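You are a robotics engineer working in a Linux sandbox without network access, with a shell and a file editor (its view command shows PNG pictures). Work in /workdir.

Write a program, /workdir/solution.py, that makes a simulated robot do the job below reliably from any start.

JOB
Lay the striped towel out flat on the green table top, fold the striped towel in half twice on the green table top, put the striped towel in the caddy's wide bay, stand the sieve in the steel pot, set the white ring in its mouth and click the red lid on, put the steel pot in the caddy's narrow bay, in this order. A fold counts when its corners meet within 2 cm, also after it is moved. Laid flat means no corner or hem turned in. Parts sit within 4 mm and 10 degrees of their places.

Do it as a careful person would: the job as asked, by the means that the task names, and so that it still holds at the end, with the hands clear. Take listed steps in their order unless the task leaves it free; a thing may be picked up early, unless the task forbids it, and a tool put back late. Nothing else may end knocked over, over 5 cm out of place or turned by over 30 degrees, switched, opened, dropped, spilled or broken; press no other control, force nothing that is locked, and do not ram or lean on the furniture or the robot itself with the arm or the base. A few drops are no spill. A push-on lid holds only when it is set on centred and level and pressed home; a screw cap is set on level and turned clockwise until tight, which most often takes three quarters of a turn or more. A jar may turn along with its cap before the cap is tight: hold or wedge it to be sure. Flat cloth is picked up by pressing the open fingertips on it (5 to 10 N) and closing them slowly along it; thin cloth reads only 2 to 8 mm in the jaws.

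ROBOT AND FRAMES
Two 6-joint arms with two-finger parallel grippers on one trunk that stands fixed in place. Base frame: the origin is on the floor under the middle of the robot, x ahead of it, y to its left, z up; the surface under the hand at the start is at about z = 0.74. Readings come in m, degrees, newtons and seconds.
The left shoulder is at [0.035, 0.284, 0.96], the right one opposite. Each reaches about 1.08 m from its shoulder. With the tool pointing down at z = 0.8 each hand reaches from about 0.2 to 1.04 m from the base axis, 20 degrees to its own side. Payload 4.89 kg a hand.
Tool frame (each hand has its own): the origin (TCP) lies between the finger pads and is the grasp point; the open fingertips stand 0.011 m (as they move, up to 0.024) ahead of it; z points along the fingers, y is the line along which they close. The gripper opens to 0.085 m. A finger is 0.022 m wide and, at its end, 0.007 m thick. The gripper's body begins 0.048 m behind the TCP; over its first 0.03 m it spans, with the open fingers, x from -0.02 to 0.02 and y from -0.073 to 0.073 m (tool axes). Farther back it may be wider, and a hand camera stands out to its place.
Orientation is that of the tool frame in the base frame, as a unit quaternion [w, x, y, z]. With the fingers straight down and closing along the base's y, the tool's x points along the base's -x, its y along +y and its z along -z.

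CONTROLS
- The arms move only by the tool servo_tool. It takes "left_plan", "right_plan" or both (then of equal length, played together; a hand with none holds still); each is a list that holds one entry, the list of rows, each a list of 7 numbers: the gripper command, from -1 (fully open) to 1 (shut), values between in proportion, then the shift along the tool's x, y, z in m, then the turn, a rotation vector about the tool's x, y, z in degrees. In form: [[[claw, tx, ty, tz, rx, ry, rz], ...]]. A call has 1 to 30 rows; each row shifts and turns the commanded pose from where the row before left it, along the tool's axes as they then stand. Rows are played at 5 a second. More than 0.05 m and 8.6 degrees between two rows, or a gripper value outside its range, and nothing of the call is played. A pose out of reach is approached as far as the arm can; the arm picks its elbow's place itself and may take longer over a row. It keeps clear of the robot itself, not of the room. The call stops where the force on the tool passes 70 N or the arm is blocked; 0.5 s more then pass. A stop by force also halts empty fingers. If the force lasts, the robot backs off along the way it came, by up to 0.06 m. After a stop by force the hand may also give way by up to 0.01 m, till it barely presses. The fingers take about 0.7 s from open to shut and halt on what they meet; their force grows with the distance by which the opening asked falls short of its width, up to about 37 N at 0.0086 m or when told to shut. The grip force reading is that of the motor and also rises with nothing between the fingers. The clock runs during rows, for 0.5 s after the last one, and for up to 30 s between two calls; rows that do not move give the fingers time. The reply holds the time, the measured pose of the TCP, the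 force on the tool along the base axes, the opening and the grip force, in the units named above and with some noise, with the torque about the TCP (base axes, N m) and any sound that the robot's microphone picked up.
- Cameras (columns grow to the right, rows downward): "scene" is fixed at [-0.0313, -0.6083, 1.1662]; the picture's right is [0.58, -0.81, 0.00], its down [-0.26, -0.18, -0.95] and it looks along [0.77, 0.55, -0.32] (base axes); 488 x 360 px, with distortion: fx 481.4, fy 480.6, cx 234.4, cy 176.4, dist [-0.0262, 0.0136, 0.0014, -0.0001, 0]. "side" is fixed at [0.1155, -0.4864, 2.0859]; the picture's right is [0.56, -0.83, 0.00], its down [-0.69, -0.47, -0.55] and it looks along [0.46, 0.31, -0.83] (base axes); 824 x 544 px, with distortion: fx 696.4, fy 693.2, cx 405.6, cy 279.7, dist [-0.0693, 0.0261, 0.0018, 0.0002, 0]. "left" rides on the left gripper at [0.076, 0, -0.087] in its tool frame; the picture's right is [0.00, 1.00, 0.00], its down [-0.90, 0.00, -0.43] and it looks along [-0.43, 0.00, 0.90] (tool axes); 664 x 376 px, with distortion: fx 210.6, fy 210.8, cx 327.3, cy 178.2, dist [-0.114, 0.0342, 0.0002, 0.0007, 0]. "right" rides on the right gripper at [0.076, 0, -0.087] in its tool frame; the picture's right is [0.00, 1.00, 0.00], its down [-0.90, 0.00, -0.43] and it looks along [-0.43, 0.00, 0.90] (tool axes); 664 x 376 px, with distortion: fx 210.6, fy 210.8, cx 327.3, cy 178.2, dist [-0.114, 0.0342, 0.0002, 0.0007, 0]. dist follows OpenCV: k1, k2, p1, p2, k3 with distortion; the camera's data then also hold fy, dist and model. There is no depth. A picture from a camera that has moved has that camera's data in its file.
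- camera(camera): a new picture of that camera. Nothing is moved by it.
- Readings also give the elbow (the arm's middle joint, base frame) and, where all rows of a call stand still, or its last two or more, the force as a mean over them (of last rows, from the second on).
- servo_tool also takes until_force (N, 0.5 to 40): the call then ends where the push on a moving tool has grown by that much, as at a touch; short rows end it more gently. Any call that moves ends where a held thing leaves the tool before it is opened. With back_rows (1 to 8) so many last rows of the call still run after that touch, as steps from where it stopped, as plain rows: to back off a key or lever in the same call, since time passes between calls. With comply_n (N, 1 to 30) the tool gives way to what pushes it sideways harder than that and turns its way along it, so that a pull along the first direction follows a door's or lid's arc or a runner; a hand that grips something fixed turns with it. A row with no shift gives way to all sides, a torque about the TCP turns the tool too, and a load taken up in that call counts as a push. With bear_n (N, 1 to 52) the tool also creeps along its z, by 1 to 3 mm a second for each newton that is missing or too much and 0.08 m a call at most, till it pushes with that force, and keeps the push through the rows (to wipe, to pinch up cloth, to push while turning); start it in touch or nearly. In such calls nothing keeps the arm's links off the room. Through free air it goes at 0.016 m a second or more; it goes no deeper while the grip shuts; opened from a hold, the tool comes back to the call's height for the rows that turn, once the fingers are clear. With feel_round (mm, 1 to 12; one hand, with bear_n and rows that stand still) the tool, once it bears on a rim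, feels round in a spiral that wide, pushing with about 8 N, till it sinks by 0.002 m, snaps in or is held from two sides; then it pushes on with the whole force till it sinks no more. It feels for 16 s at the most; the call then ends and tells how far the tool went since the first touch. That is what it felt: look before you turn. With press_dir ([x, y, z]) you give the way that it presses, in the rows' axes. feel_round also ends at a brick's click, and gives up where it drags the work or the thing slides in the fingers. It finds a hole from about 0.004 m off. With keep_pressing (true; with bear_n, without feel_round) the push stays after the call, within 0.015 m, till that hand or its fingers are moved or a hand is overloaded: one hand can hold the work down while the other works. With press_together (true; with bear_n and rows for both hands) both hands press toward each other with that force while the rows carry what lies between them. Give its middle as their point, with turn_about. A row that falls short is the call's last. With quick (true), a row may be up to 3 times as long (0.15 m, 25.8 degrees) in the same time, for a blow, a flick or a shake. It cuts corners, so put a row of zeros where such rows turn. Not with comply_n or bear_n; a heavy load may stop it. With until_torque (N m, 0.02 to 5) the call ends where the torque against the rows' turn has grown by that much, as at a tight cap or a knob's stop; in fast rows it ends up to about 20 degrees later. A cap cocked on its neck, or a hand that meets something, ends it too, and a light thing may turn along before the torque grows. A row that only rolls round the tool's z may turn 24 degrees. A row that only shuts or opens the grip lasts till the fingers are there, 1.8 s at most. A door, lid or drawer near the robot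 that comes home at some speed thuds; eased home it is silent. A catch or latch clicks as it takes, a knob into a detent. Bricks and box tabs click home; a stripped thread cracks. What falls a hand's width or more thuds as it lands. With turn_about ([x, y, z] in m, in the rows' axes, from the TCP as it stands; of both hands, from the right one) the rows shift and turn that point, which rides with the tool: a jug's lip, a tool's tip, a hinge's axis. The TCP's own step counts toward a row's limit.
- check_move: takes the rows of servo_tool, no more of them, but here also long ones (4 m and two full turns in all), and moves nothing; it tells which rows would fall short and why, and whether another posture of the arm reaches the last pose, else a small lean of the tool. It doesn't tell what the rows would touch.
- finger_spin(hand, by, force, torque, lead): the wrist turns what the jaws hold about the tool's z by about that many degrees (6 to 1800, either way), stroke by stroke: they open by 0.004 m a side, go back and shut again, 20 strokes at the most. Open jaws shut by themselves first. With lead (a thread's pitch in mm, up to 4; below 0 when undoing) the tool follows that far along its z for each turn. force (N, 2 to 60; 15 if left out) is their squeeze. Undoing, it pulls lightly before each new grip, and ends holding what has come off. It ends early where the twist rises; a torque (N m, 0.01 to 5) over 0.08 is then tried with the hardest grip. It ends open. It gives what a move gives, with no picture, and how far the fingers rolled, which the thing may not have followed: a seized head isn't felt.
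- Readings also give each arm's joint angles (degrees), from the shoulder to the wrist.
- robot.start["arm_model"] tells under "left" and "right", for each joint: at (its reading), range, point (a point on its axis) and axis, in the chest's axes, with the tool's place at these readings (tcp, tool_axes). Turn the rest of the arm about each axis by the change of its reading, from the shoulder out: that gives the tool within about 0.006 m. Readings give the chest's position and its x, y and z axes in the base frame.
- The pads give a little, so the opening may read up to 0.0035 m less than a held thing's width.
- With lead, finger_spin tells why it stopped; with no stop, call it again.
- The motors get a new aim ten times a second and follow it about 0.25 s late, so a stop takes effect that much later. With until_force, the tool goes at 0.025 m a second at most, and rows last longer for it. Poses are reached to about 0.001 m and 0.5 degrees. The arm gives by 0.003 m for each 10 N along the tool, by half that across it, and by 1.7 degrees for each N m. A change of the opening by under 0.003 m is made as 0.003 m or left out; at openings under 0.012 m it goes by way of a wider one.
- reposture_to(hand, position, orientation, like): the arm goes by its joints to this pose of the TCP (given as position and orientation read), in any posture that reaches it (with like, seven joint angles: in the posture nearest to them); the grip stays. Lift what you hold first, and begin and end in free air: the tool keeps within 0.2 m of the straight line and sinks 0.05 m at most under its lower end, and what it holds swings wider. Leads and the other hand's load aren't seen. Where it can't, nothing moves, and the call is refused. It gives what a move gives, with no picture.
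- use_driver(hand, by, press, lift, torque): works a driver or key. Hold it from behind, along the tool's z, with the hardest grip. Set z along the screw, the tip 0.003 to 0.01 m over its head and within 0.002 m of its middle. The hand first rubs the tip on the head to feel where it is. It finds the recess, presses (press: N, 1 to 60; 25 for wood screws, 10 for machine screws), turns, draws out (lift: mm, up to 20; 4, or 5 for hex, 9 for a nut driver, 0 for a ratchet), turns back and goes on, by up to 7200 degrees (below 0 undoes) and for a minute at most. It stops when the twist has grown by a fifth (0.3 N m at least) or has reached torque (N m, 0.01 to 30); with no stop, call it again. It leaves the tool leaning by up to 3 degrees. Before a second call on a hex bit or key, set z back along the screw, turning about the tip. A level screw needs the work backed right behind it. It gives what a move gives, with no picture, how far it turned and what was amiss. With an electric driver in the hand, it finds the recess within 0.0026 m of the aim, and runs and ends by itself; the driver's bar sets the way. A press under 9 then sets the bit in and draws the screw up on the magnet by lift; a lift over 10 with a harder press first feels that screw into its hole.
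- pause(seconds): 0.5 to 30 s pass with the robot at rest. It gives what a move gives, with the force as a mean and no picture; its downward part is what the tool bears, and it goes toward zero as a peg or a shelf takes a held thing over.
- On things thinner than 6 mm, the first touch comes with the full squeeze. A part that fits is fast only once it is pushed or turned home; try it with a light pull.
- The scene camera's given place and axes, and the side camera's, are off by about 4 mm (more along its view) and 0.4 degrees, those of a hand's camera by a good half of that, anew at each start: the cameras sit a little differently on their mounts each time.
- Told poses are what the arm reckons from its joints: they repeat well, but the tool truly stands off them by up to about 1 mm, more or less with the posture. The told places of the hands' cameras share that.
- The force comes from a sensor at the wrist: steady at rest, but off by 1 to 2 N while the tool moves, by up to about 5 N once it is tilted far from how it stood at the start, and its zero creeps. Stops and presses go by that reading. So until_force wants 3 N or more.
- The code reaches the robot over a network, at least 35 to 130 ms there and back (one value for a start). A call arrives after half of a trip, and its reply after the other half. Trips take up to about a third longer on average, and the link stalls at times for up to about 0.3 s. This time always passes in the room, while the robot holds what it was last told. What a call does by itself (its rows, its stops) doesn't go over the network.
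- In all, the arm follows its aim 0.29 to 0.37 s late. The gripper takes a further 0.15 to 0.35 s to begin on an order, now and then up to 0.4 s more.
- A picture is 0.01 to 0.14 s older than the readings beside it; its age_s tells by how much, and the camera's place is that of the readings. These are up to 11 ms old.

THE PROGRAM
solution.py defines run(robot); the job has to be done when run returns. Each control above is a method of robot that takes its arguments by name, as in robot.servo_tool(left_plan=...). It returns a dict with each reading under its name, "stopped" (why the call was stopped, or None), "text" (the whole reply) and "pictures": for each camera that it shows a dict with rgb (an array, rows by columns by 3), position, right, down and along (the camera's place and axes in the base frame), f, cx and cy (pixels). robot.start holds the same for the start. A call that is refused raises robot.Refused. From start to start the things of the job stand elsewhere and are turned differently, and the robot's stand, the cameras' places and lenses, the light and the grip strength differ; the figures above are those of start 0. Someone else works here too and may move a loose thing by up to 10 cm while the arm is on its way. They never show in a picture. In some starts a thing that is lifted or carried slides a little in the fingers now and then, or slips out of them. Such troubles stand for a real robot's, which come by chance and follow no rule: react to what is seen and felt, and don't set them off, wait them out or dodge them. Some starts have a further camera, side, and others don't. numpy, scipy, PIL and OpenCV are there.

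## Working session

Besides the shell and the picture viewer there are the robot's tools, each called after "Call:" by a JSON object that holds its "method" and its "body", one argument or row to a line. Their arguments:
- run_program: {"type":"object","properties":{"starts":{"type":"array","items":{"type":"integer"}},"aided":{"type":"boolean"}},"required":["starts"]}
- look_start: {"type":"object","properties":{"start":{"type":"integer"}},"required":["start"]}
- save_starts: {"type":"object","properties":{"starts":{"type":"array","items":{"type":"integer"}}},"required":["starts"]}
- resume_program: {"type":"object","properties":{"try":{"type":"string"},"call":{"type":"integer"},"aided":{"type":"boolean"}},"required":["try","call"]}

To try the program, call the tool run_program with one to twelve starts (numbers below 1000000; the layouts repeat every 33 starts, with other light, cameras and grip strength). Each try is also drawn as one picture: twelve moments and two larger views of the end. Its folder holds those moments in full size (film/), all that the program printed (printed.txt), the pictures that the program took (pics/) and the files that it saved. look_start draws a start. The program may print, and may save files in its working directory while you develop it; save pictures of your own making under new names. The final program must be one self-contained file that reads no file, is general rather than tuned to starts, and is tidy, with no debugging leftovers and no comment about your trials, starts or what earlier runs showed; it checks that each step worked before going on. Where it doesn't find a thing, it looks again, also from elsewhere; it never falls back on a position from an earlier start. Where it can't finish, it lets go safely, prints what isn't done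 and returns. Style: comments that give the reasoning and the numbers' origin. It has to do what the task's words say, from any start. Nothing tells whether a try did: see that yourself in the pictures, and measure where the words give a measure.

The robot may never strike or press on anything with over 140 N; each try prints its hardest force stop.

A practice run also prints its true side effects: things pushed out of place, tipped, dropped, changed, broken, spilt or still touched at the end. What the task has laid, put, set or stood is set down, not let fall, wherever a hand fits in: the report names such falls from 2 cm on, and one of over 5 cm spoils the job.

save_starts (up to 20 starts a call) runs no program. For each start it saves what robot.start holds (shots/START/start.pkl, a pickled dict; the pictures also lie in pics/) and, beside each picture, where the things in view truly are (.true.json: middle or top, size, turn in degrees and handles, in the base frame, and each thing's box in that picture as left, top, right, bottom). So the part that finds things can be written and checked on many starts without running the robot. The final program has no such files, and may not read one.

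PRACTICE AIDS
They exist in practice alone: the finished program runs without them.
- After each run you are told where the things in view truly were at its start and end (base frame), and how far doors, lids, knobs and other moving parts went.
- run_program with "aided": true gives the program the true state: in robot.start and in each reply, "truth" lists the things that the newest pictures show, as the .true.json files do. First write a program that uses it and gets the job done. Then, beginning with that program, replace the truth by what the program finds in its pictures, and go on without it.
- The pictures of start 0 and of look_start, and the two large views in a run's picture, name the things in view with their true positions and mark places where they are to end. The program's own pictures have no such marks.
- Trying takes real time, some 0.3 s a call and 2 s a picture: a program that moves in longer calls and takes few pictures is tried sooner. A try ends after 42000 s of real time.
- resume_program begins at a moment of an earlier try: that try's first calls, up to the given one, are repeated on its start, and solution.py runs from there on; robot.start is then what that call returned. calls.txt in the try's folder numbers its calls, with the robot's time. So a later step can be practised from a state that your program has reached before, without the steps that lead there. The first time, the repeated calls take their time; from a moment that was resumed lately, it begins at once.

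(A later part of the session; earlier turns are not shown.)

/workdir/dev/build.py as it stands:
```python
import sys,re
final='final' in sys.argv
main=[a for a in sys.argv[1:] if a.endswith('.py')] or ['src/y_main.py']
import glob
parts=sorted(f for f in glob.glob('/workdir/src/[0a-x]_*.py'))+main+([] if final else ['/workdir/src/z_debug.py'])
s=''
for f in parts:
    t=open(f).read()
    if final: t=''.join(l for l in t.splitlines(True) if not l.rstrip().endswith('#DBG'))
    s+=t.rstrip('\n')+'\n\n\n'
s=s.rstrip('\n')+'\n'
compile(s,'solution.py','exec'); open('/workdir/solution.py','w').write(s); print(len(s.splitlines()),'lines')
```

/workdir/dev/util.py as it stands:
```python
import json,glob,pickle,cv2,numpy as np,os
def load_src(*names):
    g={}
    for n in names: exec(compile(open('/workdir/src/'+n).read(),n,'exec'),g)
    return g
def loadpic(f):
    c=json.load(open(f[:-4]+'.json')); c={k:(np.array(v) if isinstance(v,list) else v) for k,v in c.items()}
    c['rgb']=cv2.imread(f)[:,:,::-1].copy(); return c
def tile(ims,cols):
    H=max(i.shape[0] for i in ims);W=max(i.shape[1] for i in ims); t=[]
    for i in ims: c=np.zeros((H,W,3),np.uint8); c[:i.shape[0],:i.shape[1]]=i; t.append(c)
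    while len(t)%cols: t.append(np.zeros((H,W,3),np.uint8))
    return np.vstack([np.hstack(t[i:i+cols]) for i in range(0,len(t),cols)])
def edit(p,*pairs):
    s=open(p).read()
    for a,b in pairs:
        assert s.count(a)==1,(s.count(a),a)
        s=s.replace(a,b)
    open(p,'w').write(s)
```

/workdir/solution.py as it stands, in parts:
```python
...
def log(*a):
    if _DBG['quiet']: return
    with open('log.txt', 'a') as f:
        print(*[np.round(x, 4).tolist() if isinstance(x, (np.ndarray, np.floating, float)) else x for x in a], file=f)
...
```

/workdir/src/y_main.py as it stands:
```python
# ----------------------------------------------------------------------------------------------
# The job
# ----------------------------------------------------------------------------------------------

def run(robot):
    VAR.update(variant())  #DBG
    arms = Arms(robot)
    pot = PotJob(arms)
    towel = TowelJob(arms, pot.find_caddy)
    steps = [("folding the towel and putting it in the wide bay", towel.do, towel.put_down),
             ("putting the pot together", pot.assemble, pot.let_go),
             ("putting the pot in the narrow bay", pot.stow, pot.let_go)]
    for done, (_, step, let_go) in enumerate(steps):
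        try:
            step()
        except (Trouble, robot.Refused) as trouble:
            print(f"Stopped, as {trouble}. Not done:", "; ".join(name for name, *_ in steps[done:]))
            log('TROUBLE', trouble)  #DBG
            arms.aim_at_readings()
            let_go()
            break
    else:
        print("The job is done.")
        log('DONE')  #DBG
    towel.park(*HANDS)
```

```bash
cd /workdir && sed -n 421,780p src/d_towel.py; cat dev/r2.py; cat dev/ir.py
```

```text
    def spread(self, towel):
        """Lays the towel out from a long hem until it is flat. Where none shows, or where that has
        stopped helping, it is hung by a corner and laid out afresh."""
        patience, smoothings = 4, 3
        while self.arms.reply["time_s"] < TIME_FOR_TOWEL:
            if self.laid_out(towel):
                if not (self.pinched and smoothings):
                    return towel
                # Pinched corners stay standing up by 1 to 2 cm. Laid over, they are drawn flat.
                near_right, near_left, far_left, far_right = towel.frame()
                self.lay_by_faces(near_left, near_right, unit(far_left + far_right - near_left - near_right))
                towel, smoothings = self.look(self.middle), smoothings - 1
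                continue
            before = towel.area
            hems = [e for e in towel.long_hems(towel.corners()) if all(p.possible() for p in hem_pinches(e))]
            if hems and patience > 0:
                self.lay_by_hem(hems[0])
                towel = self.look(self.middle)
                patience -= 1 if towel.area > min(before + 0.008, 0.88 * TOWEL_LONG * TOWEL_SHORT) else 2
            else:
                towel, patience = self.start_afresh(towel), 4
        raise Trouble("the towel doesn't lie flat")

    # ---- taking a hem by its faces. A pinch leaves a crease that stands up by 2 cm; this leaves none.

    def over(self, starts, layers, opening=0.0):
        """Brings the fingertips 5 cm over {hand: (xy, yaw)}."""
        return self.travel({h: [To(*low_pose(h, xy, layers * LAYER + 0.05, yaw, opening), opening), To()]
                            for h, (xy, yaw) in starts.items()})

    def slide(self, paths, layers):
        """Presses the fingertips on the cloth and slides it along {hand: [(xy, yaw), ...]}. The pads
        grip it better than the layers grip each other, and those better than the table."""
        arms = self.arms

        def station(hand, place, height, rows):
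            return To(*low_pose(hand, place[0], layers * PRESSED + height, place[1], arms.opening[hand]), rows=rows)

        # bear_n creeps slowly, so the rows themselves go as deep as the arm gives under its 5 N.
        arms.move({h: [station(h, path[0], 0.02, 2), station(h, path[0], 0.005, 2)] for h, path in paths.items()})
        arms.move({h: [station(h, path[0], -0.001, 1), To(rows=2)] + [station(h, p, -0.001, 3) for p in path[1:]] + [To()]
                   for h, path in paths.items()}, bear_n=5)
        arms.move({h: [To(arms.aim[h][0] + 0.015 * UP), To(arms.aim[h][0] + 0.06 * UP)] for h in paths})

    def take_at_edge(self, holds, corners, depth, layers):
        """Draws the near hem a little over the table's edge and takes it by its faces; `depth` leads
        from that hem to the far one. Gives the fingertips' places; [] if a grip was bad, None if a
        corner wasn't where it had been seen."""
        inward, along = unit(depth), across(unit(depth))
        yaws = [bearing(inward) + 90 * k.side for k in holds]
        # A single hand pulls on the middle of the folded towel's width, so as not to turn it.
        presses = [0.045 * inward + k.side * (0.025 if len(holds) > 1 else TOWEL_SHORT / 4) * along for k in holds]
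        self.over({k.hand: (c + p, yaw) for k, c, p, yaw in zip(holds, corners, presses, yaws)}, layers)
        pictures = [self.close_up(k.hand) for k in holds]
        seen = [corner_near(picture, c, -inward - k.side * along, TABLE_Z + layers * LAYER, self.front)
                for picture, k, c in zip(pictures, holds, corners)]
        if any(s is None or dist(s, c) > 0.02 for s, c in zip(seen, corners)):
            return None
        # Each hand goes by the edge as its own camera sees it.
        fronts = [edge_near(picture, self.front, s[1] - 0.03 * k.side) for picture, k, s in zip(pictures, holds, seen)]
        self.front = float(np.mean(fronts))
        grips = [s + k.side * k.inset * along for k, s in zip(holds, seen)]
        overhang = OVERHANG[layers] + self.further
        self.bite = overhang - GAP
        if len(holds) > 1:
            swing, y = -bearing(inward), (grips[0][1] + grips[1][1]) / 2
            goals = [np.array([x - overhang, y - k.side * dist(*grips) / 2]) for k, x in zip(holds, fronts)]
        else:
            # Askew, one side of the finger comes nearer to the edge than its middle.
            x = fronts[0] - overhang - 0.011 * abs(inward[1])
            swing, goals = 0, [grips[0] + (x - grips[0][0]) / inward[0] * inward]
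        spin = turn(UP, swing)[:2, :2]
        paths = {k.hand: [(s + p, yaw), (goal + spin @ (s + p - grip), yaw + swing)]
                 for k, s, p, yaw, grip, goal in zip(holds, seen, presses, yaws, grips, goals)}
        self.slide(paths, layers)
        inward = spin @ inward
        places = [goal + self.bite * inward for goal in goals]
        log('edge', fronts, [p.round(4).tolist() for p in places], bearing(inward))  #DBG
        if self.scoop(holds, places, inward, layers):
            return places
        # Pushed, cloth buckles, so it is pulled back on to the table by its far end.
        far = (dist(depth, 0) - 0.09) * inward
        paths = {h: [(path[-1][0] + far + k * inward, path[-1][1]) for k in (0, 0.045)] for h, path in paths.items()}
        self.over({h: path[0] for h, path in paths.items()}, layers)
        self.slide(paths, layers)
        return []

    def scoop(self, holds, places, inward, layers):
        """An overhanging hem droops by up to 45 degrees and doesn't slide on the pads. So the lower
        finger goes in under it, lifts it level, and stays there while the other comes down on it."""
        arms, wide = self.arms, 0.055 + 0.005 * layers
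        # Four layers that are gripped level and then bent up slide 8 mm on each other; gripped with
        # their ends bent up by 30 degrees, they come down again as they were.
        flattest = 60 if layers == 4 else 90
        near, under, shut, away = {}, {}, {}, {}
        for k, place in zip(holds, places):
            lean = next(a for a in range(flattest, 0, -2) if wrist_pitch(k.hand, *hem_pose(k.hand, place - 0.03 * inward, 0, a, inward, k.side)) < 268)

            def lower_finger(back, height, opening, rows, asked=None):
                p, axes = hem_pose(k.hand, place - back * inward, height, lean, inward, k.side)
                p = p + opening / 2 * axes[:, 1] * np.sign(axes[2, 1]) + (tip_length(0) - tip_length(opening)) * axes[:, 2]
                return To(p, axes, opening if asked is None else asked, rows)

            high = To(*hem_pose(k.hand, place - 0.04 * inward, 0.08, 35, inward, k.side), wide)
            # The top is 25 mm thick; any lower, the fingertip could hook under it.
            near[k.hand] = [high, lower_finger(0.028, -0.023, wide, 2), To()]
            under[k.hand] = [lower_finger(-0.002, -0.023, wide, 3), To(), lower_finger(0, 0.001, wide, 4)]
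            # The gripper follows some two rows later than the arm, so it is sent off as much earlier.
            shut[k.hand] = [To(opening=2 / 3 * wide, rows=2), lower_finger(0, 0.001, wide / 3, 4, 0), lower_finger(0, layers * LAYER / 2, 0, 2), To()]
            away[k.hand] = [To(opening=wide), To(at(place - 0.06 * inward, TABLE_Z + 0.01), rows=3), high]
            log('   lean', k.hand, lean)  #DBG
        arms.move(near, quick=True)
        if arms.move(under):
            dbg_pics(arms, list(under))  #DBG
            arms.move(shut)
            dbg_pics(arms, list(under))  #DBG
            if any(arms.width(h) > 0.0065 for h in shut):
                arms.pause()
            # A hem that drooped too far has rolled up in the jaws and reads 9 mm or more. Too little
            # means that a layer was too short to be caught.
            rolled = max(map(arms.width, shut)) > 0.0065 + 0.0005 * layers
            if not rolled and min(map(arms.width, shut)) > LEAST_GRIP[layers]:
                self.further = 0.0
                return True
            self.further = np.clip(self.further + (-0.003 if rolled else 0.003), -0.005, 0.006)
        arms.move(away)
        return False

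    @staticmethod
    def lift(hold, place, inward, height, ahead=0.0):
        """The way up from the edge. The fingers keep in line with the cloth, which hangs as a chain does."""
        return [To(*hem_pose(hold.hand, place + ahead * h / height * inward, h, lean, inward, hold.side), rows=3)
                for h, lean in ((0.03, 48), (0.075, 28), (height, 12))]

    def set_down(self, hands, way):
        """Opens and draws the jaws off a hem that is held just over its place. The lower finger lays it over."""
        arms, way = self.arms, 0.028 * unit(way)
        arms.move({h: [To(opening=0.02), To(), To(arms.aim[h][0] + way, rows=4), To(arms.aim[h][0] + way + 0.05 * UP, rows=2)]
                   for h in hands})

    # ---- folding

    def fold_over(self, towel, holds, layers, beyond):
        """Folds the near end of the towel onto its far end, and `beyond` past it."""
        arms, level = self.arms, TABLE_Z + layers * LAYER
        near_right, near_left, far_left, far_right = towel.frame()
        depth = (far_left + far_right - near_left - near_right) / 2
        inward, half = unit(depth), dist(depth, 0) / 2
        places = self.take_at_edge(holds, [near_right if k.side > 0 else near_left for k in holds], depth, layers)
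        if not places:
            return
        inward = AHEAD if len(holds) > 1 else inward
        along, hands = across(inward), [k.hand for k in holds]
        free = half - self.bite

        def station(k, xy, height, lean, rows):
            return To(*hem_pose(k.hand, xy, 2 * layers * LAYER + height, lean, inward, k.side), rows=rows)

        ways = {}
        for k, p in zip(holds, places):
            # Lifting the hem by half the length draws the far end in, so the crease comes 3 cm from the edge.
            crease = p + (0.03 + GAP) * inward
            ways[k.hand] = self.lift(k, p, inward, 1.08 * half) + [
                station(k, crease + 0.25 * free * inward, 0.93 * free, -5, 3),
                station(k, crease + 0.55 * free * inward, 0.68 * free, -20, 3),
                station(k, crease + (free - 0.04) * inward, 0.055, -30, 3), To()]
        if not (arms.move(ways) and self.holding(*hands)):
            return self.put_down()
        # The lower corners are in view now, and each hand goes by its own.
        ways, corners = {}, []
        for k, p in zip(holds, places):
            guess = p + (0.03 + GAP + half) * inward - k.side * k.inset * along
            corner = corner_near(self.close_up(k.hand), guess, inward - k.side * along, level, self.front)
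            corners.append(guess if corner is None else corner)
            # The sag of the overhang draws its corners in by 3 mm before the jaws close. The curve that
            # the cloth hangs in puts the hem 2 mm further; the right hand, less leant, leaves it 2 mm short.
            short = 0.002 if k.hand == "right" else -0.002
            end = corners[-1] + k.side * (k.inset - 0.003) * along + (beyond + short - self.bite) * inward
            ways[k.hand] = [station(k, end - 0.01 * inward, ABOVE + 0.02, -30, 3), station(k, end, ABOVE, -30, 3), To()]
            log('release', k.hand, end, np.degrees(np.arcsin(ways[k.hand][1].axes[0, 2])))  #DBG
        arms.move(ways)
        dbg_pics(arms, hands)  #DBG
        self.set_down(hands, at(inward, 0))
        dbg_pics(arms, hands)  #DBG
        if layers == 1:
            self.stroke(holds, corners)

    def stroke(self, holds, corners):
        """Passes the fingertips outward over the corners of the first fold, as one that has stayed curled
        up would be turned in by the second. They keep 5 mm over flat cloth, which the pads would drag."""
        ways = {}
        for k, corner in zip(holds, corners):
            outward = unit([1, -k.side])
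            ways[k.hand] = [To(*low_pose(k.hand, corner - back * outward, 2 * LAYER + height, 90 * k.side), 0, rows)
                            for back, height, rows in ((0.055, 0.04, 3), (0.055, 0.011, 2), (0.035, 0.005, 2), (0.008, 0.005, 2), (0.008, 0.05, 2))]
        self.arms.move(ways)

    def fold(self, towel, holds, layers, beyond=0.0):
        """Gives the towel after a fold, which is tried again as long as it leaves the towel as it was."""
        for _ in range(3):
            self.fold_over(towel, holds, layers, beyond)
            towel = self.look(np.array([self.front + 0.135, towel.centre[1]]), 1.02 if layers == 1 else 0.98, 2 * layers)
            if not (self.laid_out(towel) if layers == 1 else self.end_on(towel)):
                break
        return towel

    @staticmethod
    def end_on(towel):
        """Whether the towel is folded once and points at the table's edge."""
        near_right, _, _, far_right = towel.frame()
        return towel.shaped(2) and far_right[0] - near_right[0] > 0.92 * TOWEL_LONG

    def corner_height(self, towel):
        """How high the four corners stand after the second fold. From above, one that has curled up
        looks flat; seen from 22 degrees over the table, it stands out against the green."""
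        corner, axes = towel.frame()[3], hand_axes(0, 45)
        self.travel({"left": [To(at(corner - 0.2 * AHEAD, TABLE_Z + 0.08) - axes @ EYE, axes), To()]})
        height = height_at(self.close_up("left"), corner)
        log('height', height)  #DBG
        return height

    def turn_strip(self, towel):
        """Turns the once folded towel under both hands, so that its right end comes to the table's edge."""
        near_right, near_left, far_left, far_right = towel.frame()
        length = (near_left + far_left - near_right - far_right) / 2
        start, span = (near_right + far_right) / 2 + 0.045 * unit(length), dist(length, 0) - 0.08
        # The left arm has to pass the right wrist. In the arm model that leaves 6 cm at least if the
        # strip ends at this y, 8 degrees askew, and each hand presses 2.2 cm to its own side.
        y, askew, aside = np.clip(0.17, self.right + 0.1, self.left - 0.15), 8, 0.022
        paths = {"left": [], "right": []}
        for part in np.linspace(0, 1, 6):
            angle = bearing(length) + part * (askew - bearing(length))
            along = heading(angle)
            # The end's near corner slides along just behind the edge.
            x = self.front + 0.01 + along @ [0.045, TOWEL_SHORT / 4]
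            xy = start + [min(1, 2 * part), part] * (np.array([x, y]) - start)
            paths["right"].append((xy - aside * across(along), angle))
            paths["left"].append((xy + span * along + aside * across(along), angle))
        self.over({h: path[0] for h, path in paths.items()}, 2, 0.05)
        self.slide(paths, 2)
        return self.look(np.array([self.front + 0.22, y + 0.02]), 1.13, 2)

    # ---- putting away

    def turn_packet(self, towel):
        """Turns the folded towel under the left hand's open fingertips until its hems face the table's
        edge. Carried by its crease, its layers would fan out and come down up to 15 mm apart."""
        for _ in range(3):
            if not towel.shaped(4) or self.hems_on(towel):
                break
            by = wrap(180 - bearing(towel.open_end()))
            goal = np.array([self.front + 0.035 + TOWEL_LONG / 4, np.clip(0.15, self.right + 0.16, self.left - 0.16)])
            # The wrist turns as far to the one side of straight ahead as to the other.
            yaws = np.linspace(-by / 2, by / 2, 2 + int(abs(by)) // 50)
            path = [(towel.centre, yaws[0])] + [(goal, yaw) for yaw in yaws[1:]]
            self.over({"left": path[0]}, 4, 0.07)
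            self.slide({"left": path}, 4)
            towel = self.look(goal, 0.98, 4)
            log('TURNED2', by)  #DBG
        return towel

    @staticmethod
    def hems_on(towel):
        """Whether the towel is folded twice and lies with its hems square to the table's edge."""
        return towel.shaped(4) and towel.open_end() @ AHEAD < -0.993 and towel.centre[1] < RIGHT_HANDS_REACH

    def carry_to(self, towel, caddy):
        """Lays the folded towel in the wide bay, crease first. False if it wasn't lifted."""
        arms = self.arms
        near_right, near_left, far_left, far_right = towel.frame()
        depth = (far_left + far_right - near_left - near_right) / 2
        inward, length, width = unit(depth), dist(depth, 0), dist(near_left + far_left, near_right + far_right) / 2
        # As near to the four corners, which are on the left, as it can be held and still hang straight.
        aside = 0.012
        hold = Hold("right", -1, width / 2 - aside)
        places = self.take_at_edge([hold], [near_left], depth, 4)
        if not places:
            return False
        along = across(caddy.narrow_side)
        along = along * np.sign(along[0])
        hang = length - self.bite
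        # The fingertips end 57 mm from the near wall, leaning by 22 degrees at most. That leaves the
        # crease 1 cm short of the far wall, and the finger's links clear of a pot in front of the caddy.
        end = caddy.wide_bay - (WIDE_BAY_SIZE[0] / 2 - 0.057) * along + aside * across(along)

        def station(ahead, height, lean, rows):
            return To(*hem_pose("right", end + ahead * along, CADDY_FLOOR + height, lean, along, hold.side), rows=rows)

        # The crease is carried 9 cm high, over the tallest of the parts.
        way = self.lift(hold, places[0], inward, hang + 0.02, ahead=0.1)
        way.append(To(*hem_pose("right", places[0] + 0.14 * inward, hang + 0.09, 5, inward, hold.side), rows=3))
        way += [station(0.22, hang + 0.085, 5, 14), To(rows=2)]
        if arms.move({"right": way}) and self.holding("right"):
            dbg_pics(arms, ["right"])  #DBG
            # It comes down behind the far wall and is drawn in over it along the curve of a dragged
            # chain. With any slack, the lowest layer would bulge out backward and stay so.
            arms.move({"right": [station(0.22, hang + 0.005, 5, 4), station(0.18, 0.17, 10, 4), station(0.117, 0.13, 15, 4), station(0.06, 0.09, 22, 4),
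                                 station(0.015, 0.048, 22, 4), station(0, 3 * LAYER + ABOVE, 22, 3), To()]})
            dbg_pics(arms, ["right"])  #DBG
            # The way back is upward, as the bay's wall is close behind.
            self.set_down(["right"], at(-along, 1))
            dbg_pics(arms, ["right"])  #DBG
        else:
            self.put_down()
        return True

    def stow(self, towel):
        """Gives the towel as it lies after it has been put in the wide bay, and whether it is neatly inside."""
        for _ in range(3):
            towel = self.turn_packet(towel)
            if not self.hems_on(towel):
                return towel, False
            self.park("left")
            if self.carry_to(towel, self.find_caddy()):
                break
            towel = self.look(towel.centre, 0.98, 4)
        caddy = self.find_caddy()
        towel = Towel(Map(caddy.picture, TABLE_Z + CADDY_FLOOR + 4 * LAYER))
        dbg_towel(towel)  #DBG
        if towel.found and caddy.holds(towel.rim):
            return towel, towel.shaped(4)
        return self.look(self.middle), False

    # ---- the whole

    def do(self):
        """Whenever a check fails, the towel is shaken out and begun again."""
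        towel = self.survey()
        for attempt in range(5):
            towel = self.spread(self.start_afresh(towel) if attempt else towel)
            log('FLAT')  #DBG
            towel = self.fold(towel, LONG_HEM, 1)
            log('FOLD1')  #DBG
            if not towel.shaped(2):
                continue
            towel = self.turn_strip(towel)
            log('TURNED')  #DBG
            if not self.end_on(towel):
                continue
            # One hand holds the end 4 cm from its loose corners; from its middle they would flop down
            # and be turned in. Laying the folded towel in the bay takes its upper half back by 3 mm;
            # most of that is given in advance.
            towel = self.fold(towel, [Hold("left", 1, 0.04)], 2, beyond=0.002)
            log('FOLD2')  #DBG
            # The lowest corner is 1 mm up; with 1 cm between them sideways, the top one may stand this high.
            if not towel.shaped(4) or self.corner_height(towel) > 0.0175:
                continue
            towel, neat = self.stow(towel)
            log('STOWED', neat)  #DBG
            neat = neat and not (attempt == 0 and VAR.get('redo'))  #DBG
            if neat:
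                return
        raise Trouble("the towel's corners don't meet")
def run(robot):
    VAR.update(variant())
    arms = Arms(robot)
    pot = PotJob(arms)
    job = TowelJob(arms, pot.find_caddy)
    job.front, job.right, job.left, *m = VAR['s']
    job.middle = np.array(m)
    def look():
        t = job.look(job.middle); cs = t.corners()
        sc = [max([k.score for k in cs if dist(k.xy, c) < 0.025], default=0) for c in t.frame()]
        log('SCORES', _DBG['n'], np.array(sc), t.misfit()); return t, sc
    t, sc = look()
    i = int(np.argmin(sc))
    for _ in range(2):
        f = t.frame(); c = f[i]; lo = unit(f[i ^ 1] - c); sh = unit(f[3 - i] - c)
        job.iron(c, -unit(lo + sh))
        t, sc = look()
    nr, nl, fl, fr = t.frame()
    job.lay_by_faces(nl, nr, unit(fl + fr - nl - nr))
    t, sc = look()
import sys; sys.path.insert(0,'dev'); sys.path.insert(0,'.')
from util import *
import solution as S
S._DBG['quiet']=True
ims=[]; c=None
for f in sorted(glob.glob(f'runs/{sys.argv[1]}/pics/*_left.png')):
    p=loadpic(f)
    if p['position'][2]>1.0:
        t=S.Towel(S.Map(p))
        if not t.found: continue
        c=t.frame()[int(sys.argv[2])]
    if c is None: continue
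    c2=c+0.05*np.sign(t.centre-c)
    m=S.Map(p,box=S.around(c2,0.09),cell=0.0008,jaws_open=False); ims.append(m.rgb[:,:,::-1].copy())
cv2.imwrite('dev/m.png',tile(ims,7))
```

```bash
cd /workdir && python3 dev/build.py dev/r2.py && echo 0 > /tmp/ctr && echo '[{"s":[0.607,-0.122,0.47,0.777,0.143]},{"s":[0.607,-0.07,0.516,0.777,0.195]},{"s":[0.657,-0.12,0.474,0.827,0.145]}]' > /tmp/var.json && cat src/a_geom.py src/b_move.py
```

```text
1920 lines
import cv2
import numpy as np
from scipy.spatial.transform import Rotation

# ----------------------------------------------------------------------------------------------
# Geometry. Lengths are in m, angles in degrees, all in the base frame.
# ----------------------------------------------------------------------------------------------

HANDS = ("left", "right")
TABLE_Z = 0.74                     # given with the task; every contact with the top is made by force
UP = np.array([0.0, 0.0, 1.0])
DOWN = np.diag([-1.0, 1.0, -1.0])  # fingers down, closing along y, camera on the robot's side
OPEN = 0.085
EYE = np.array([0.076, 0.0, -0.087])    # a hand's camera in its tool frame

# From the arm model: where each arm's first axis meets shoulder height, the sideways offset of the
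# wrist, the two wrist links (the second with the hand), the upper arm and the forearm.
ARM_BASE = {"left": np.array([0.06, 0.42, 0.96]), "right": np.array([0.06, -0.42, 0.96])}
WRIST_OFFSET, WRIST_LINK, HAND_LENGTH = 0.127, 0.1, 0.242
UPPER_ARM, FOREARM = 0.425, 0.392
ARM_SPAN = 0.805                   # keeps the elbow some 20 degrees short of straight


class Trouble(Exception):
    """A step can't be finished; the text says what is amiss."""


def unit(v):
    v = np.asarray(v, float)
    return v / max(np.linalg.norm(v), 1e-9)


def dist(a, b):
    return float(np.linalg.norm(np.asarray(a, float) - np.asarray(b, float)))


def heading(deg):
    return np.array([np.cos(np.radians(deg)), np.sin(np.radians(deg))])


def bearing(v):
    return float(np.degrees(np.arctan2(v[1], v[0])))


def across(v):
    """v turned a quarter turn anticlockwise."""
    return np.array([-v[1], v[0]])


def wrap(deg, period=360.0):
    return (deg + period / 2) % period - period / 2


def at(xy, z):
    return np.array([xy[0], xy[1], z], float)


def turn(axis, deg):
    return Rotation.from_rotvec(unit(axis) * np.radians(deg)).as_matrix()


def hand_axes(yaw=0.0, lean=0.0, toward=None):
    """Fingers down, turned by yaw, then leant so that they point to the bearing `toward`.

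    Without `toward` the lean is about the closing line, which keeps both fingertips level.
    """
    h = heading(yaw if toward is None else toward)
    return turn([h[1], -h[0], 0], lean) @ turn(UP, yaw) @ DOWN


def tip_length(opening):
    """How far the fingertips stand ahead of the TCP: a 57 mm link, fitted to 0.011 and 0.024."""
    s = opening / 2 / 0.057 - 0.11
    return 0.024 - 0.057 * (1 - np.sqrt(1 - s * s))


def radial(hand, p):
    return bearing(np.asarray(p)[:2] - ARM_BASE[hand][:2])


def arm_heading(hand, p):
    """The bearing of upper arm and forearm; the wrist stands off their plane, toward the other arm."""
    swing = np.degrees(np.arcsin(min(1.0, WRIST_OFFSET / dist(p[:2], ARM_BASE[hand][:2]))))
    return radial(hand, p) + (swing if hand == "left" else -swing)


def arm_plane(hand, p, axes):
    """For a pose of the TCP: the way from shoulder to wrist, and the wrist's link, as (ahead, up)."""
    wrist = np.asarray(p) - HAND_LENGTH * axes[:, 2]
    along = heading(arm_heading(hand, wrist))
    link = unit(np.cross(axes[:, 2], at(across(along), 0)))
    return [np.array([v[:2] @ along, v[2]]) for v in (wrist - ARM_BASE[hand] - WRIST_LINK * link, link)]


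def reaches(hand, p, axes, spare=0.0):
    """Whether upper arm and forearm span the way to the wrist for this pose of the TCP."""
    return dist(arm_plane(hand, p, axes)[0], 0) < ARM_SPAN + spare


def wrist_pitch(hand, p, axes):
    """The angle of the wrist's first joint for this pose of the TCP; the joint ends at 273 degrees."""
    way, link = arm_plane(hand, p, axes)
    span = dist(way, 0)
    inner = np.arccos(min(1, (FOREARM ** 2 + span ** 2 - UPPER_ARM ** 2) / (2 * FOREARM * span)))
    return 90 - bearing(way) + np.degrees(inner) + bearing(link)


def within_reach(hand, p, axes, spare=0.0):
    """The axes, leant away from the shoulder by as little as it takes to get to p."""
    pivot = at(-across(heading(radial(hand, p))), 0)
    for lean in range(90):
        if reaches(hand, p, turn(pivot, lean) @ axes, spare):
            return turn(pivot, lean) @ axes
    return axes


def carry_pose(hand, p, yaw=0.0):
    """The most upright pose at p."""
    return np.array(p, float), within_reach(hand, p, hand_axes(yaw))


def view_pose(hand, xy, height):
    """The most upright pose that points at xy on the table from as far off as `height` is."""
    pivot = at(-across(heading(radial(hand, xy))), 0)
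    for lean in range(60):
        axes = turn(pivot, lean) @ DOWN
        p = at(xy, TABLE_Z) - (height - TABLE_Z) * axes[:, 2]
        if reaches(hand, p, axes):
            break
    return p, axes


def tilt_and_yaw(hand, p, axes):
    """An orientation as its tilt from straight down (a rotation vector) and its yaw. The last joint
    turns 175 degrees to each side of the arm's own heading, so the yaw is counted from there."""
    tilt = unit(np.cross(-UP, axes[:, 2])) * np.arccos(np.clip(-axes[2, 2], -1, 1))
    upright = Rotation.from_rotvec(-tilt).as_matrix() @ axes
    ahead = arm_heading(hand, p)
    return tilt, ahead + wrap(bearing(upright[:, 1]) - 90 - ahead)


def project(picture, points):
    """Pixels of points in a picture; NaN behind the camera or far outside its field."""
    d = np.asarray(points, float) - picture["position"]
    depth = d @ picture["along"]
    depth = np.where(depth > 1e-3, depth, np.nan)
    x, y = d @ picture["right"] / depth, d @ picture["down"] / depth
    k1, k2, p1, p2, k3 = picture["dist"]
    r2 = x * x + y * y
    k = np.where(r2 < 4.5, 1 + r2 * (k1 + r2 * (k2 + r2 * k3)), np.nan)
    u = x * k + 2 * p1 * x * y + p2 * (r2 + 2 * x * x)
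    v = y * k + p1 * (r2 + 2 * y * y) + 2 * p2 * x * y
    return np.stack([picture["cx"] + picture["f"] * u, picture["cy"] + picture["fy"] * v], -1)


# ----------------------------------------------------------------------------------------------
# Moving
# ----------------------------------------------------------------------------------------------

class To:
    """A waypoint. What is left out stays as it is; `rows` is the least time, in fifths of a second."""

    def __init__(self, p=None, axes=None, opening=None, rows=1):
        self.p, self.axes, self.opening, self.rows = p, axes, opening, rows


class Arms:
    """Turns waypoints in the base frame into servo_tool's rows and keeps the latest readings."""

    def __init__(self, robot):
        self.robot, self.reply = robot, robot.start
        self.aim = {}
        self.aim_at_readings()
        self.opening = {h: min(OPEN, self.width(h)) for h in HANDS}
        self.opening = {h: 0.0 if self.reply[h + '_gripper_force'] > 20 else self.opening[h] for h in HANDS}  #DBG

    def aim_at_readings(self):
        self.aim.update({h: self.pose(h) for h in HANDS})

    def pose(self, hand):
        w, x, y, z = self.reply[hand + "_orientation"]
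        return np.array(self.reply[hand + "_position"]), Rotation.from_quat([x, y, z, w]).as_matrix()

    def width(self, hand):
        return self.reply[hand + "_gripper_width"]

    def force(self, hand):
        return np.array(self.reply.get(hand + "_mean force", self.reply[hand + "_ft_force"]))

    def heard(self):
        return " ".join(line for line in self.reply["text"].splitlines() if line.startswith("heard"))

    def picture(self, camera):
        reply = self.robot.camera(camera=camera)
        dbg_picture(camera, reply)  #DBG
        return reply["pictures"][camera]

    def pause(self, seconds=0.5):
        self.reply = self.robot.pause(seconds=seconds)
        dbg_call(self, 'pause', HANDS)  #DBG

    def rows(self, ways, quick):
        """The rows for {hand: [To, ...]}, with the hands' legs in step; the aims go along with them.

        Tilt and yaw are blended apart, which keeps the wrist off its stop, and wherever a pose on the
        way would be out of reach the hand leans until it isn't.
        """
        # A little under servo_tool's limits of 0.05 m and 8.6 degrees a row; quick rows may be longer.
        step, swing = (0.09, 20.0) if quick else (0.045, 8.3)
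        rows = {h: [] for h in ways}

        def play(goals):
            spins = {h: Rotation.from_matrix(self.aim[h][1].T @ g[1]).as_rotvec(degrees=True) for h, g in goals.items()}
            count = max(1, int(np.ceil(max(dist(s, 0) for s in spins.values()) / swing)))
            for hand, (p, axes, opening) in goals.items():
                shift, now = (p - self.aim[hand][0]) / count, self.aim[hand][1]
                for width in np.linspace(self.opening[hand], opening, count + 1)[1:]:
                    claw = np.clip(1 - 2 * width / OPEN, -1, 1)
                    rows[hand].append([float(v) for v in (claw, *(now.T @ shift), *(spins[hand] / count))])
                    now = now @ Rotation.from_rotvec(spins[hand] / count, degrees=True).as_matrix()
                self.aim[hand], self.opening[hand] = (p, axes), opening

        for i in range(max(map(len, ways.values()))):
            legs, count = {}, 1
            for hand, way in ways.items():
                to = way[i] if i < len(way) else To()
                start = (*self.aim[hand], self.opening[hand])
                end = [old if new is None else np.asarray(new, float) for old, new in zip(start, (to.p, to.axes, to.opening))]
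                legs[hand] = [np.hstack([p, *tilt_and_yaw(hand, p, axes), width]) for p, axes, width in (start, end)]
                change = legs[hand][1] - legs[hand][0]
                twist = np.hypot(np.degrees(dist(change[3:6], 0)), change[6])
                count = max(count, to.rows, int(np.ceil(max(dist(change[:3], 0) / step, 1.1 * twist / swing))))
            for part in np.linspace(0, 1, count + 1)[1:]:
                goals = {}
                for hand, (start, end) in legs.items():
                    x = start + part * (end - start)
                    axes = Rotation.from_rotvec(x[3:6]).as_matrix() @ hand_axes(x[6])
                    goals[hand] = x[:3], within_reach(hand, x[:3], axes, spare=0.006), x[7]
                play(goals)
        return rows

    def move(self, ways, **options):
        """Plays {hand: [To, ...]}. True if nothing cut the move short."""
        rows = self.rows(ways, options.get("quick"))
        whole = True
        for first in range(0, len(next(iter(rows.values()))), 30):
            plans = {h + "_plan": [r[first:first + 30]] for h, r in rows.items()}
            self.reply = self.robot.servo_tool(**plans, **options)
            dbg_call(self, f'{len(next(iter(plans.values()))[0])} rows {options or ""}', ways)  #DBG
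            if self.reply["stopped"] or "out of reach" in self.reply["text"]:
                whole = False
                break
        for hand in ways:
            # Rows go on from the robot's last aim, not from the reading, so the aim is only taken
            # from the reading where the two have parted by more than the arm's lag.
            p, axes = self.pose(hand)
            off = dist(p, self.aim[hand][0])
            twist = np.degrees(Rotation.from_matrix(axes.T @ self.aim[hand][1]).magnitude())
            if "bear_n" in options:
                self.aim[hand] = p + 0.0003 * options["bear_n"] * axes[:, 2], self.aim[hand][1]
            elif not whole or off > 0.008 or twist > 3:
                self.aim[hand] = p, axes
                whole = False
        return whole
```

Call:
{"method": "resume_program", "body": {
  "try": "033_start328",
  "call": 40,
  "aided": true
}}

```text
start 328: the program ran to its end; ended at 137 s after 36 calls; force stops 0; side effects: none; picture: runs/043_start328/film.png
truly, at the start (base frame, m): striped towel middle [0.927, 0.206, 0.762], its own corners [[0.807, 0.177, 0.755], [0.88, 0.222, 0.741], [1.044, 0.27, 0.743], [0.923, 0.232, 0.795]], 19% lying open; green table top top [0.875, 0.15, 0.74], turned -90.0 degrees; caddy's wide bay top [0.905, -0.213, 0.745], turned -90.0 degrees; steel pot middle [0.663, -0.136, 0.768], turned -6.0 degrees; brass sieve middle [0.65, -0.217, 0.764], turned -103.0 degrees; splash ring middle [0.727, -0.236, 0.747], turned -101.0 degrees; washer lid middle [0.69, -0.319, 0.75], turned -51.0 degrees; caddy's narrow bay top [0.905, -0.34, 0.745], turned -90.0 degrees
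truly, at the end (base frame, m): striped towel middle [0.767, 0.137, 0.741], its own corners [[0.907, 0.344, 0.745], [0.634, 0.34, 0.749], [0.63, -0.073, 0.745], [0.9, -0.058, 0.741]], 98% lying open; green table top top [0.875, 0.15, 0.74], turned -90.0 degrees; caddy's wide bay top [0.905, -0.213, 0.745], turned -90.0 degrees; steel pot middle [0.663, -0.136, 0.768], turned -6.0 degrees; brass sieve middle [0.65, -0.217, 0.764], turned -103.0 degrees; splash ring middle [0.727, -0.236, 0.747], turned -101.0 degrees; washer lid middle [0.69, -0.319, 0.75], turned -51.0 degrees; caddy's narrow bay top [0.905, -0.34, 0.745], turned -90.0 degrees; wooden caddy middle [0.905, -0.25, 0.756], turned -90.0 degrees
truly, parts that move: door lever turns from 0 (shut) to 40 (open) degrees: -0 at the start, -0 to -0 on the way, -0 at the end
```

```bash
cd /workdir && grep -E "SCORES|TRUE" runs/043_start328/log.txt | cut -c1-260; python3 dev/ir.py 043_start328 0
```

```text
   TRUE [[0.651, 0.368, 0.741], [0.922, 0.344, 0.741], [0.907, -0.058, 0.743], [0.649, -0.028, 0.756]] open 0.99 top 0.756 d01,23,03,12,02,13 [272, 260, 396, 402, 497, 462]
SCORES 2 [0.0, 1.0, 0.5297, 1.0] 0.0172
   TRUE [[0.65, 0.368, 0.741], [0.922, 0.344, 0.741], [0.905, -0.062, 0.742], [0.635, -0.04, 0.758]] open 0.99 top 0.758 d01,23,03,12,02,13 [273, 271, 409, 406, 500, 480]
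   TRUE [[0.65, 0.368, 0.741], [0.922, 0.344, 0.741], [0.905, -0.062, 0.742], [0.635, -0.04, 0.758]] open 0.99 top 0.758 d01,23,03,12,02,13 [273, 271, 409, 406, 500, 480]
SCORES 9 [0.8125, 1.0, 0.5676, 1.0] 0.0053
   TRUE [[0.649, 0.365, 0.741], [0.92, 0.343, 0.741], [0.901, -0.067, 0.741], [0.622, -0.05, 0.741]] open 1.0 top 0.746 d01,23,03,12,02,13 [272, 280, 416, 410, 500, 493]
   TRUE [[0.649, 0.365, 0.741], [0.92, 0.343, 0.741], [0.901, -0.067, 0.741], [0.631, -0.042, 0.759]] open 1.0 top 0.759 d01,23,03,12,02,13 [272, 272, 408, 410, 500, 482]
SCORES 16 [0.9375, 1.0, 0.6691, 1.0] 0.0048
   TRUE [[0.649, 0.365, 0.741], [0.92, 0.343, 0.741], [0.901, -0.067, 0.741], [0.631, -0.042, 0.759]] open 1.0 top 0.759 d01,23,03,12,02,13 [272, 272, 408, 410, 500, 482]
   TRUE [[0.649, 0.365, 0.741], [0.92, 0.343, 0.741], [0.901, -0.067, 0.741], [0.631, -0.042, 0.759]] open 1.0 top 0.759 d01,23,03,12,02,13 [272, 272, 408, 410, 500, 482]
   TRUE [[0.588, 0.365, 0.746], [0.862, 0.357, 0.741], [0.861, -0.055, 0.741], [0.591, -0.041, 0.76]] open 0.99 top 0.76 d01,23,03,12,02,13 [274, 271, 406, 412, 501, 482]
   TRUE [[0.588, 0.365, 0.746], [0.862, 0.357, 0.741], [0.861, -0.055, 0.741], [0.591, -0.041, 0.76]] open 0.99 top 0.76 d01,23,03,12,02,13 [274, 271, 406, 412, 501, 482]
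   TRUE [[0.586, 0.364, 0.747], [0.855, 0.36, 0.741], [0.861, -0.052, 0.741], [0.599, -0.034, 0.742]] open 0.98 top 0.75 d01,23,03,12,02,13 [269, 263, 398, 412, 499, 470]
   TRUE [[0.586, 0.364, 0.748], [0.855, 0.36, 0.741], [0.861, -0.052, 0.741], [0.599, -0.034, 0.742]] open 0.98 top 0.75 d01,23,03,12,02,13 [269, 263, 398, 412, 499, 470]
   TRUE [[0.907, 0.344, 0.745], [0.634, 0.34, 0.749], [0.63, -0.073, 0.745], [0.9, -0.058, 0.741]] open 0.98 top 0.752 d01,23,03,12,02,13 [273, 270, 402, 413, 501, 479]
SCORES 36 [1.0, 0.8333, 1.0, 0.3125] 0.0057
```

View /workdir/dev/m.png

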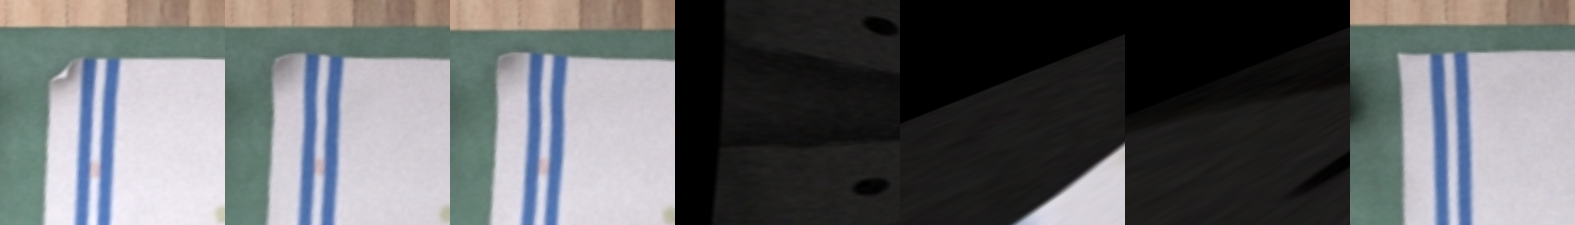

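```bash
cd /workdir && cp dev/final_038.py solution.py && cat > dev/dog.py <<'E'
import sys,glob,re,json,numpy as np
for d in sorted(sum([glob.glob(f'runs/{n}_start*') for n in sys.argv[1:]],[])):
    L=open(d+'/log.txt').read().split('\n')
    last=None; ev=[]; 
    for l in L:
        if l.startswith('   TRUE [['):
            last=np.array(json.loads(l[8:l.index(']]')+2])); op=float(re.search(r'open ([\d.]+)',l).group(1)); ds=json.loads(l[l.rindex('['):])
        elif l.startswith('hang') and last is not None:
            xy=np.array(json.loads(l[5:l.index(']')+1])); k=np.linalg.norm(last[:,:2]-xy,axis=1)
            ev.append(f'H{k.argmin()}' if k.min()<0.04 else 'H-')
        elif l.startswith('trail') and last is not None:
            m=re.search(r'\(\[([-\d.]+), ([-\d.]+)\]',l); xy=np.array([float(m.group(1)),float(m.group(2))]); k=np.linalg.norm(last[:,:2]-xy,axis=1)
            ev.append(f't{k.argmin()}' if k.min()<0.04 else 't-')
        elif l.startswith('hem') and last is not None:
            pts=re.findall(r'\[([-\d.]+), ([-\d.]+)\]',l)[:2]; s=''
            for p in pts:
                k=np.linalg.norm(last[:,:2]-np.array(p,float),axis=1); s+=str(k.argmin()) if k.min()<0.04 else '-'
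            ev.append((f'({ds[4]},{ds[5]})' if op>0.93 else '')+('f' if 'faces' in l else 'p')+s)
        elif l.startswith('FLAT'):
            ev.append(f'FLAT({ds[4]},{ds[5]}) z{[int(round((z-.741)*1000)) for z in last[:,2]]}'); break
    print(d[5:].replace('start',''),' '.join(ev)[:330])
E
python3 dev/dog.py 027 033 037
```

```text
027_16 H- t0 p-1 p-1 f30 FLAT(496,492) z[0, 0, 0, 0]
027_22 H0 t3 p03 (494,487)f12 FLAT(498,494) z[0, 1, 0, 8]
027_264 H2 t0 p21 (487,469)f30 FLAT(500,491) z[1, 9, 4, 2]
027_267 H- t- H0 t2 p12 (501,476)f03 FLAT(500,490) z[5, 0, 3, 4]
027_268 H0 t2 p03 p-3 H- t3 p12 (484,490)f03 (497,493)f12 FLAT(497,496) z[0, 5, 3, 0]
027_271 H3 t1 p30 (493,497)f21 FLAT(497,494) z[0, 7, 1, 0]
027_273 H2 t0 p3- (489,474)f21 FLAT(491,490) z[7, 3, 4, 0]
027_275 H2 t0 p21 (496,481)f30 FLAT(501,491) z[2, 8, 5, 1]
027_277 H0 t3 H3 t1 p30 (496,493)f21 FLAT(497,495) z[2, 1, 8, 1]
027_282 H3 t1 H0 t3 H2 t0 p30 (496,470)p21 f30 FLAT(499,487) z[2, 6, 0, 0]
027_283 H0 t3 p12 (490,462)f03 FLAT(499,478) z[2, 0, 0, 0]
027_285 H2 t1 H0 t3 H3 t1 p21 (483,491)f30 FLAT(496,498) z[3, 0, 0, 2]
033_313 H- t- f30 FLAT(495,491) z[0, 1, 8, 0]
033_314 H2 t0 p30 p30 H3 t1 p30 p30 H1 t3 p03 (487,497)f12 FLAT(496,497) z[0, 4, 3, 0]
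033_320 H2 t0 p21 (497,484)f30 FLAT(502,495) z[3, 0, 0, 0]
033_321 H2 t0 p30 p30 H3 H- t2 p-3 f12 H3 t1 p21 p3- p21 (485,399)f30 FLAT(494,489) z[6, 0, 0, 1]
033_322 H2 t0 p21 f30 (500,492)f21 FLAT(503,496) z[0, 0, 0, 0]
033_323 H3 t1 p30 (492,497)f21 FLAT(498,498) z[0, 4, 1, 0]
033_324 H- t- p-- f30 FLAT(498,489) z[4, 0, 0, 0]
033_325 H0 H0 t2 p03 p03 H2 t- p2- p3- H2 t- p30 (493,474)f21 FLAT(497,486) z[7, 7, 5, 9]
033_326 H0 t2 p12 p12 (500,482)f03 FLAT(500,491) z[2, 0, 0, 2]
033_327 H0 t3 H2 t0 p21 p21 H1 H2 H2 H2 H2 H2 H2 H2 H2 H2 H2 H2 H2 H2 H2 H2 H2 H2 H2 H2 H2 H2 H2 H2 H2 H2
033_328 H0 t- f12 (497,462)p12 (496,458)p03 (495,463)p12 H0 t2 p12 H0 t2 H0 t2 H0 t2 H1 t- H1 t3 p03 (480,483)f12 FLAT(496,478) z[0, 3, 1, 13]
033_329 H2 t1 (480,469)f30 FLAT(497,492) z[0, 0, 11, 0]
037_330 H2 t0 p21 p-0 p-0 p-1 H0 t2 p12 (495,477)f03 FLAT(495,487) z[5, 12, 12, 6]
037_331 H3 H2 t0 p21 (496,487)f30 FLAT(501,495) z[2, 0, 1, 2]
037_332 H3 t1 p30 (491,493)f21 FLAT(497,497) z[4, 8, 1, 0]
037_333 H- H- t0 p-1 p30 (464,490)f21 FLAT(476,495) z[2, 9, 14, 0]
037_334 H0 t- f12 FLAT(500,485) z[0, 3, 0, 2]
037_335 H2 t0 p21 (495,469)f30 FLAT(499,491) z[6, 0, 0, 3]
037_336 H2 t0 p21 (495,479)p21 (492,480)f30 FLAT(495,490) z[0, 0, 0, 7]
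037_337 H3 t1 p30 f21 FLAT(498,494) z[0, 5, 1, 2]
037_338 H2 t0 p21 (498,474)f30 FLAT(499,492) z[4, 0, 1, 4]
037_339 H2 t0 p21 (497,480)f30 FLAT(501,490) z[3, 0, 2, 1]
037_340 H2 t0 p21 (498,482)f30 FLAT(502,492) z[2, 0, 5, 4]
037_341 H2 t0 H2 t0 p21 (499,482)f30 FLAT(503,495) z[1, 0, 2, 3]
```

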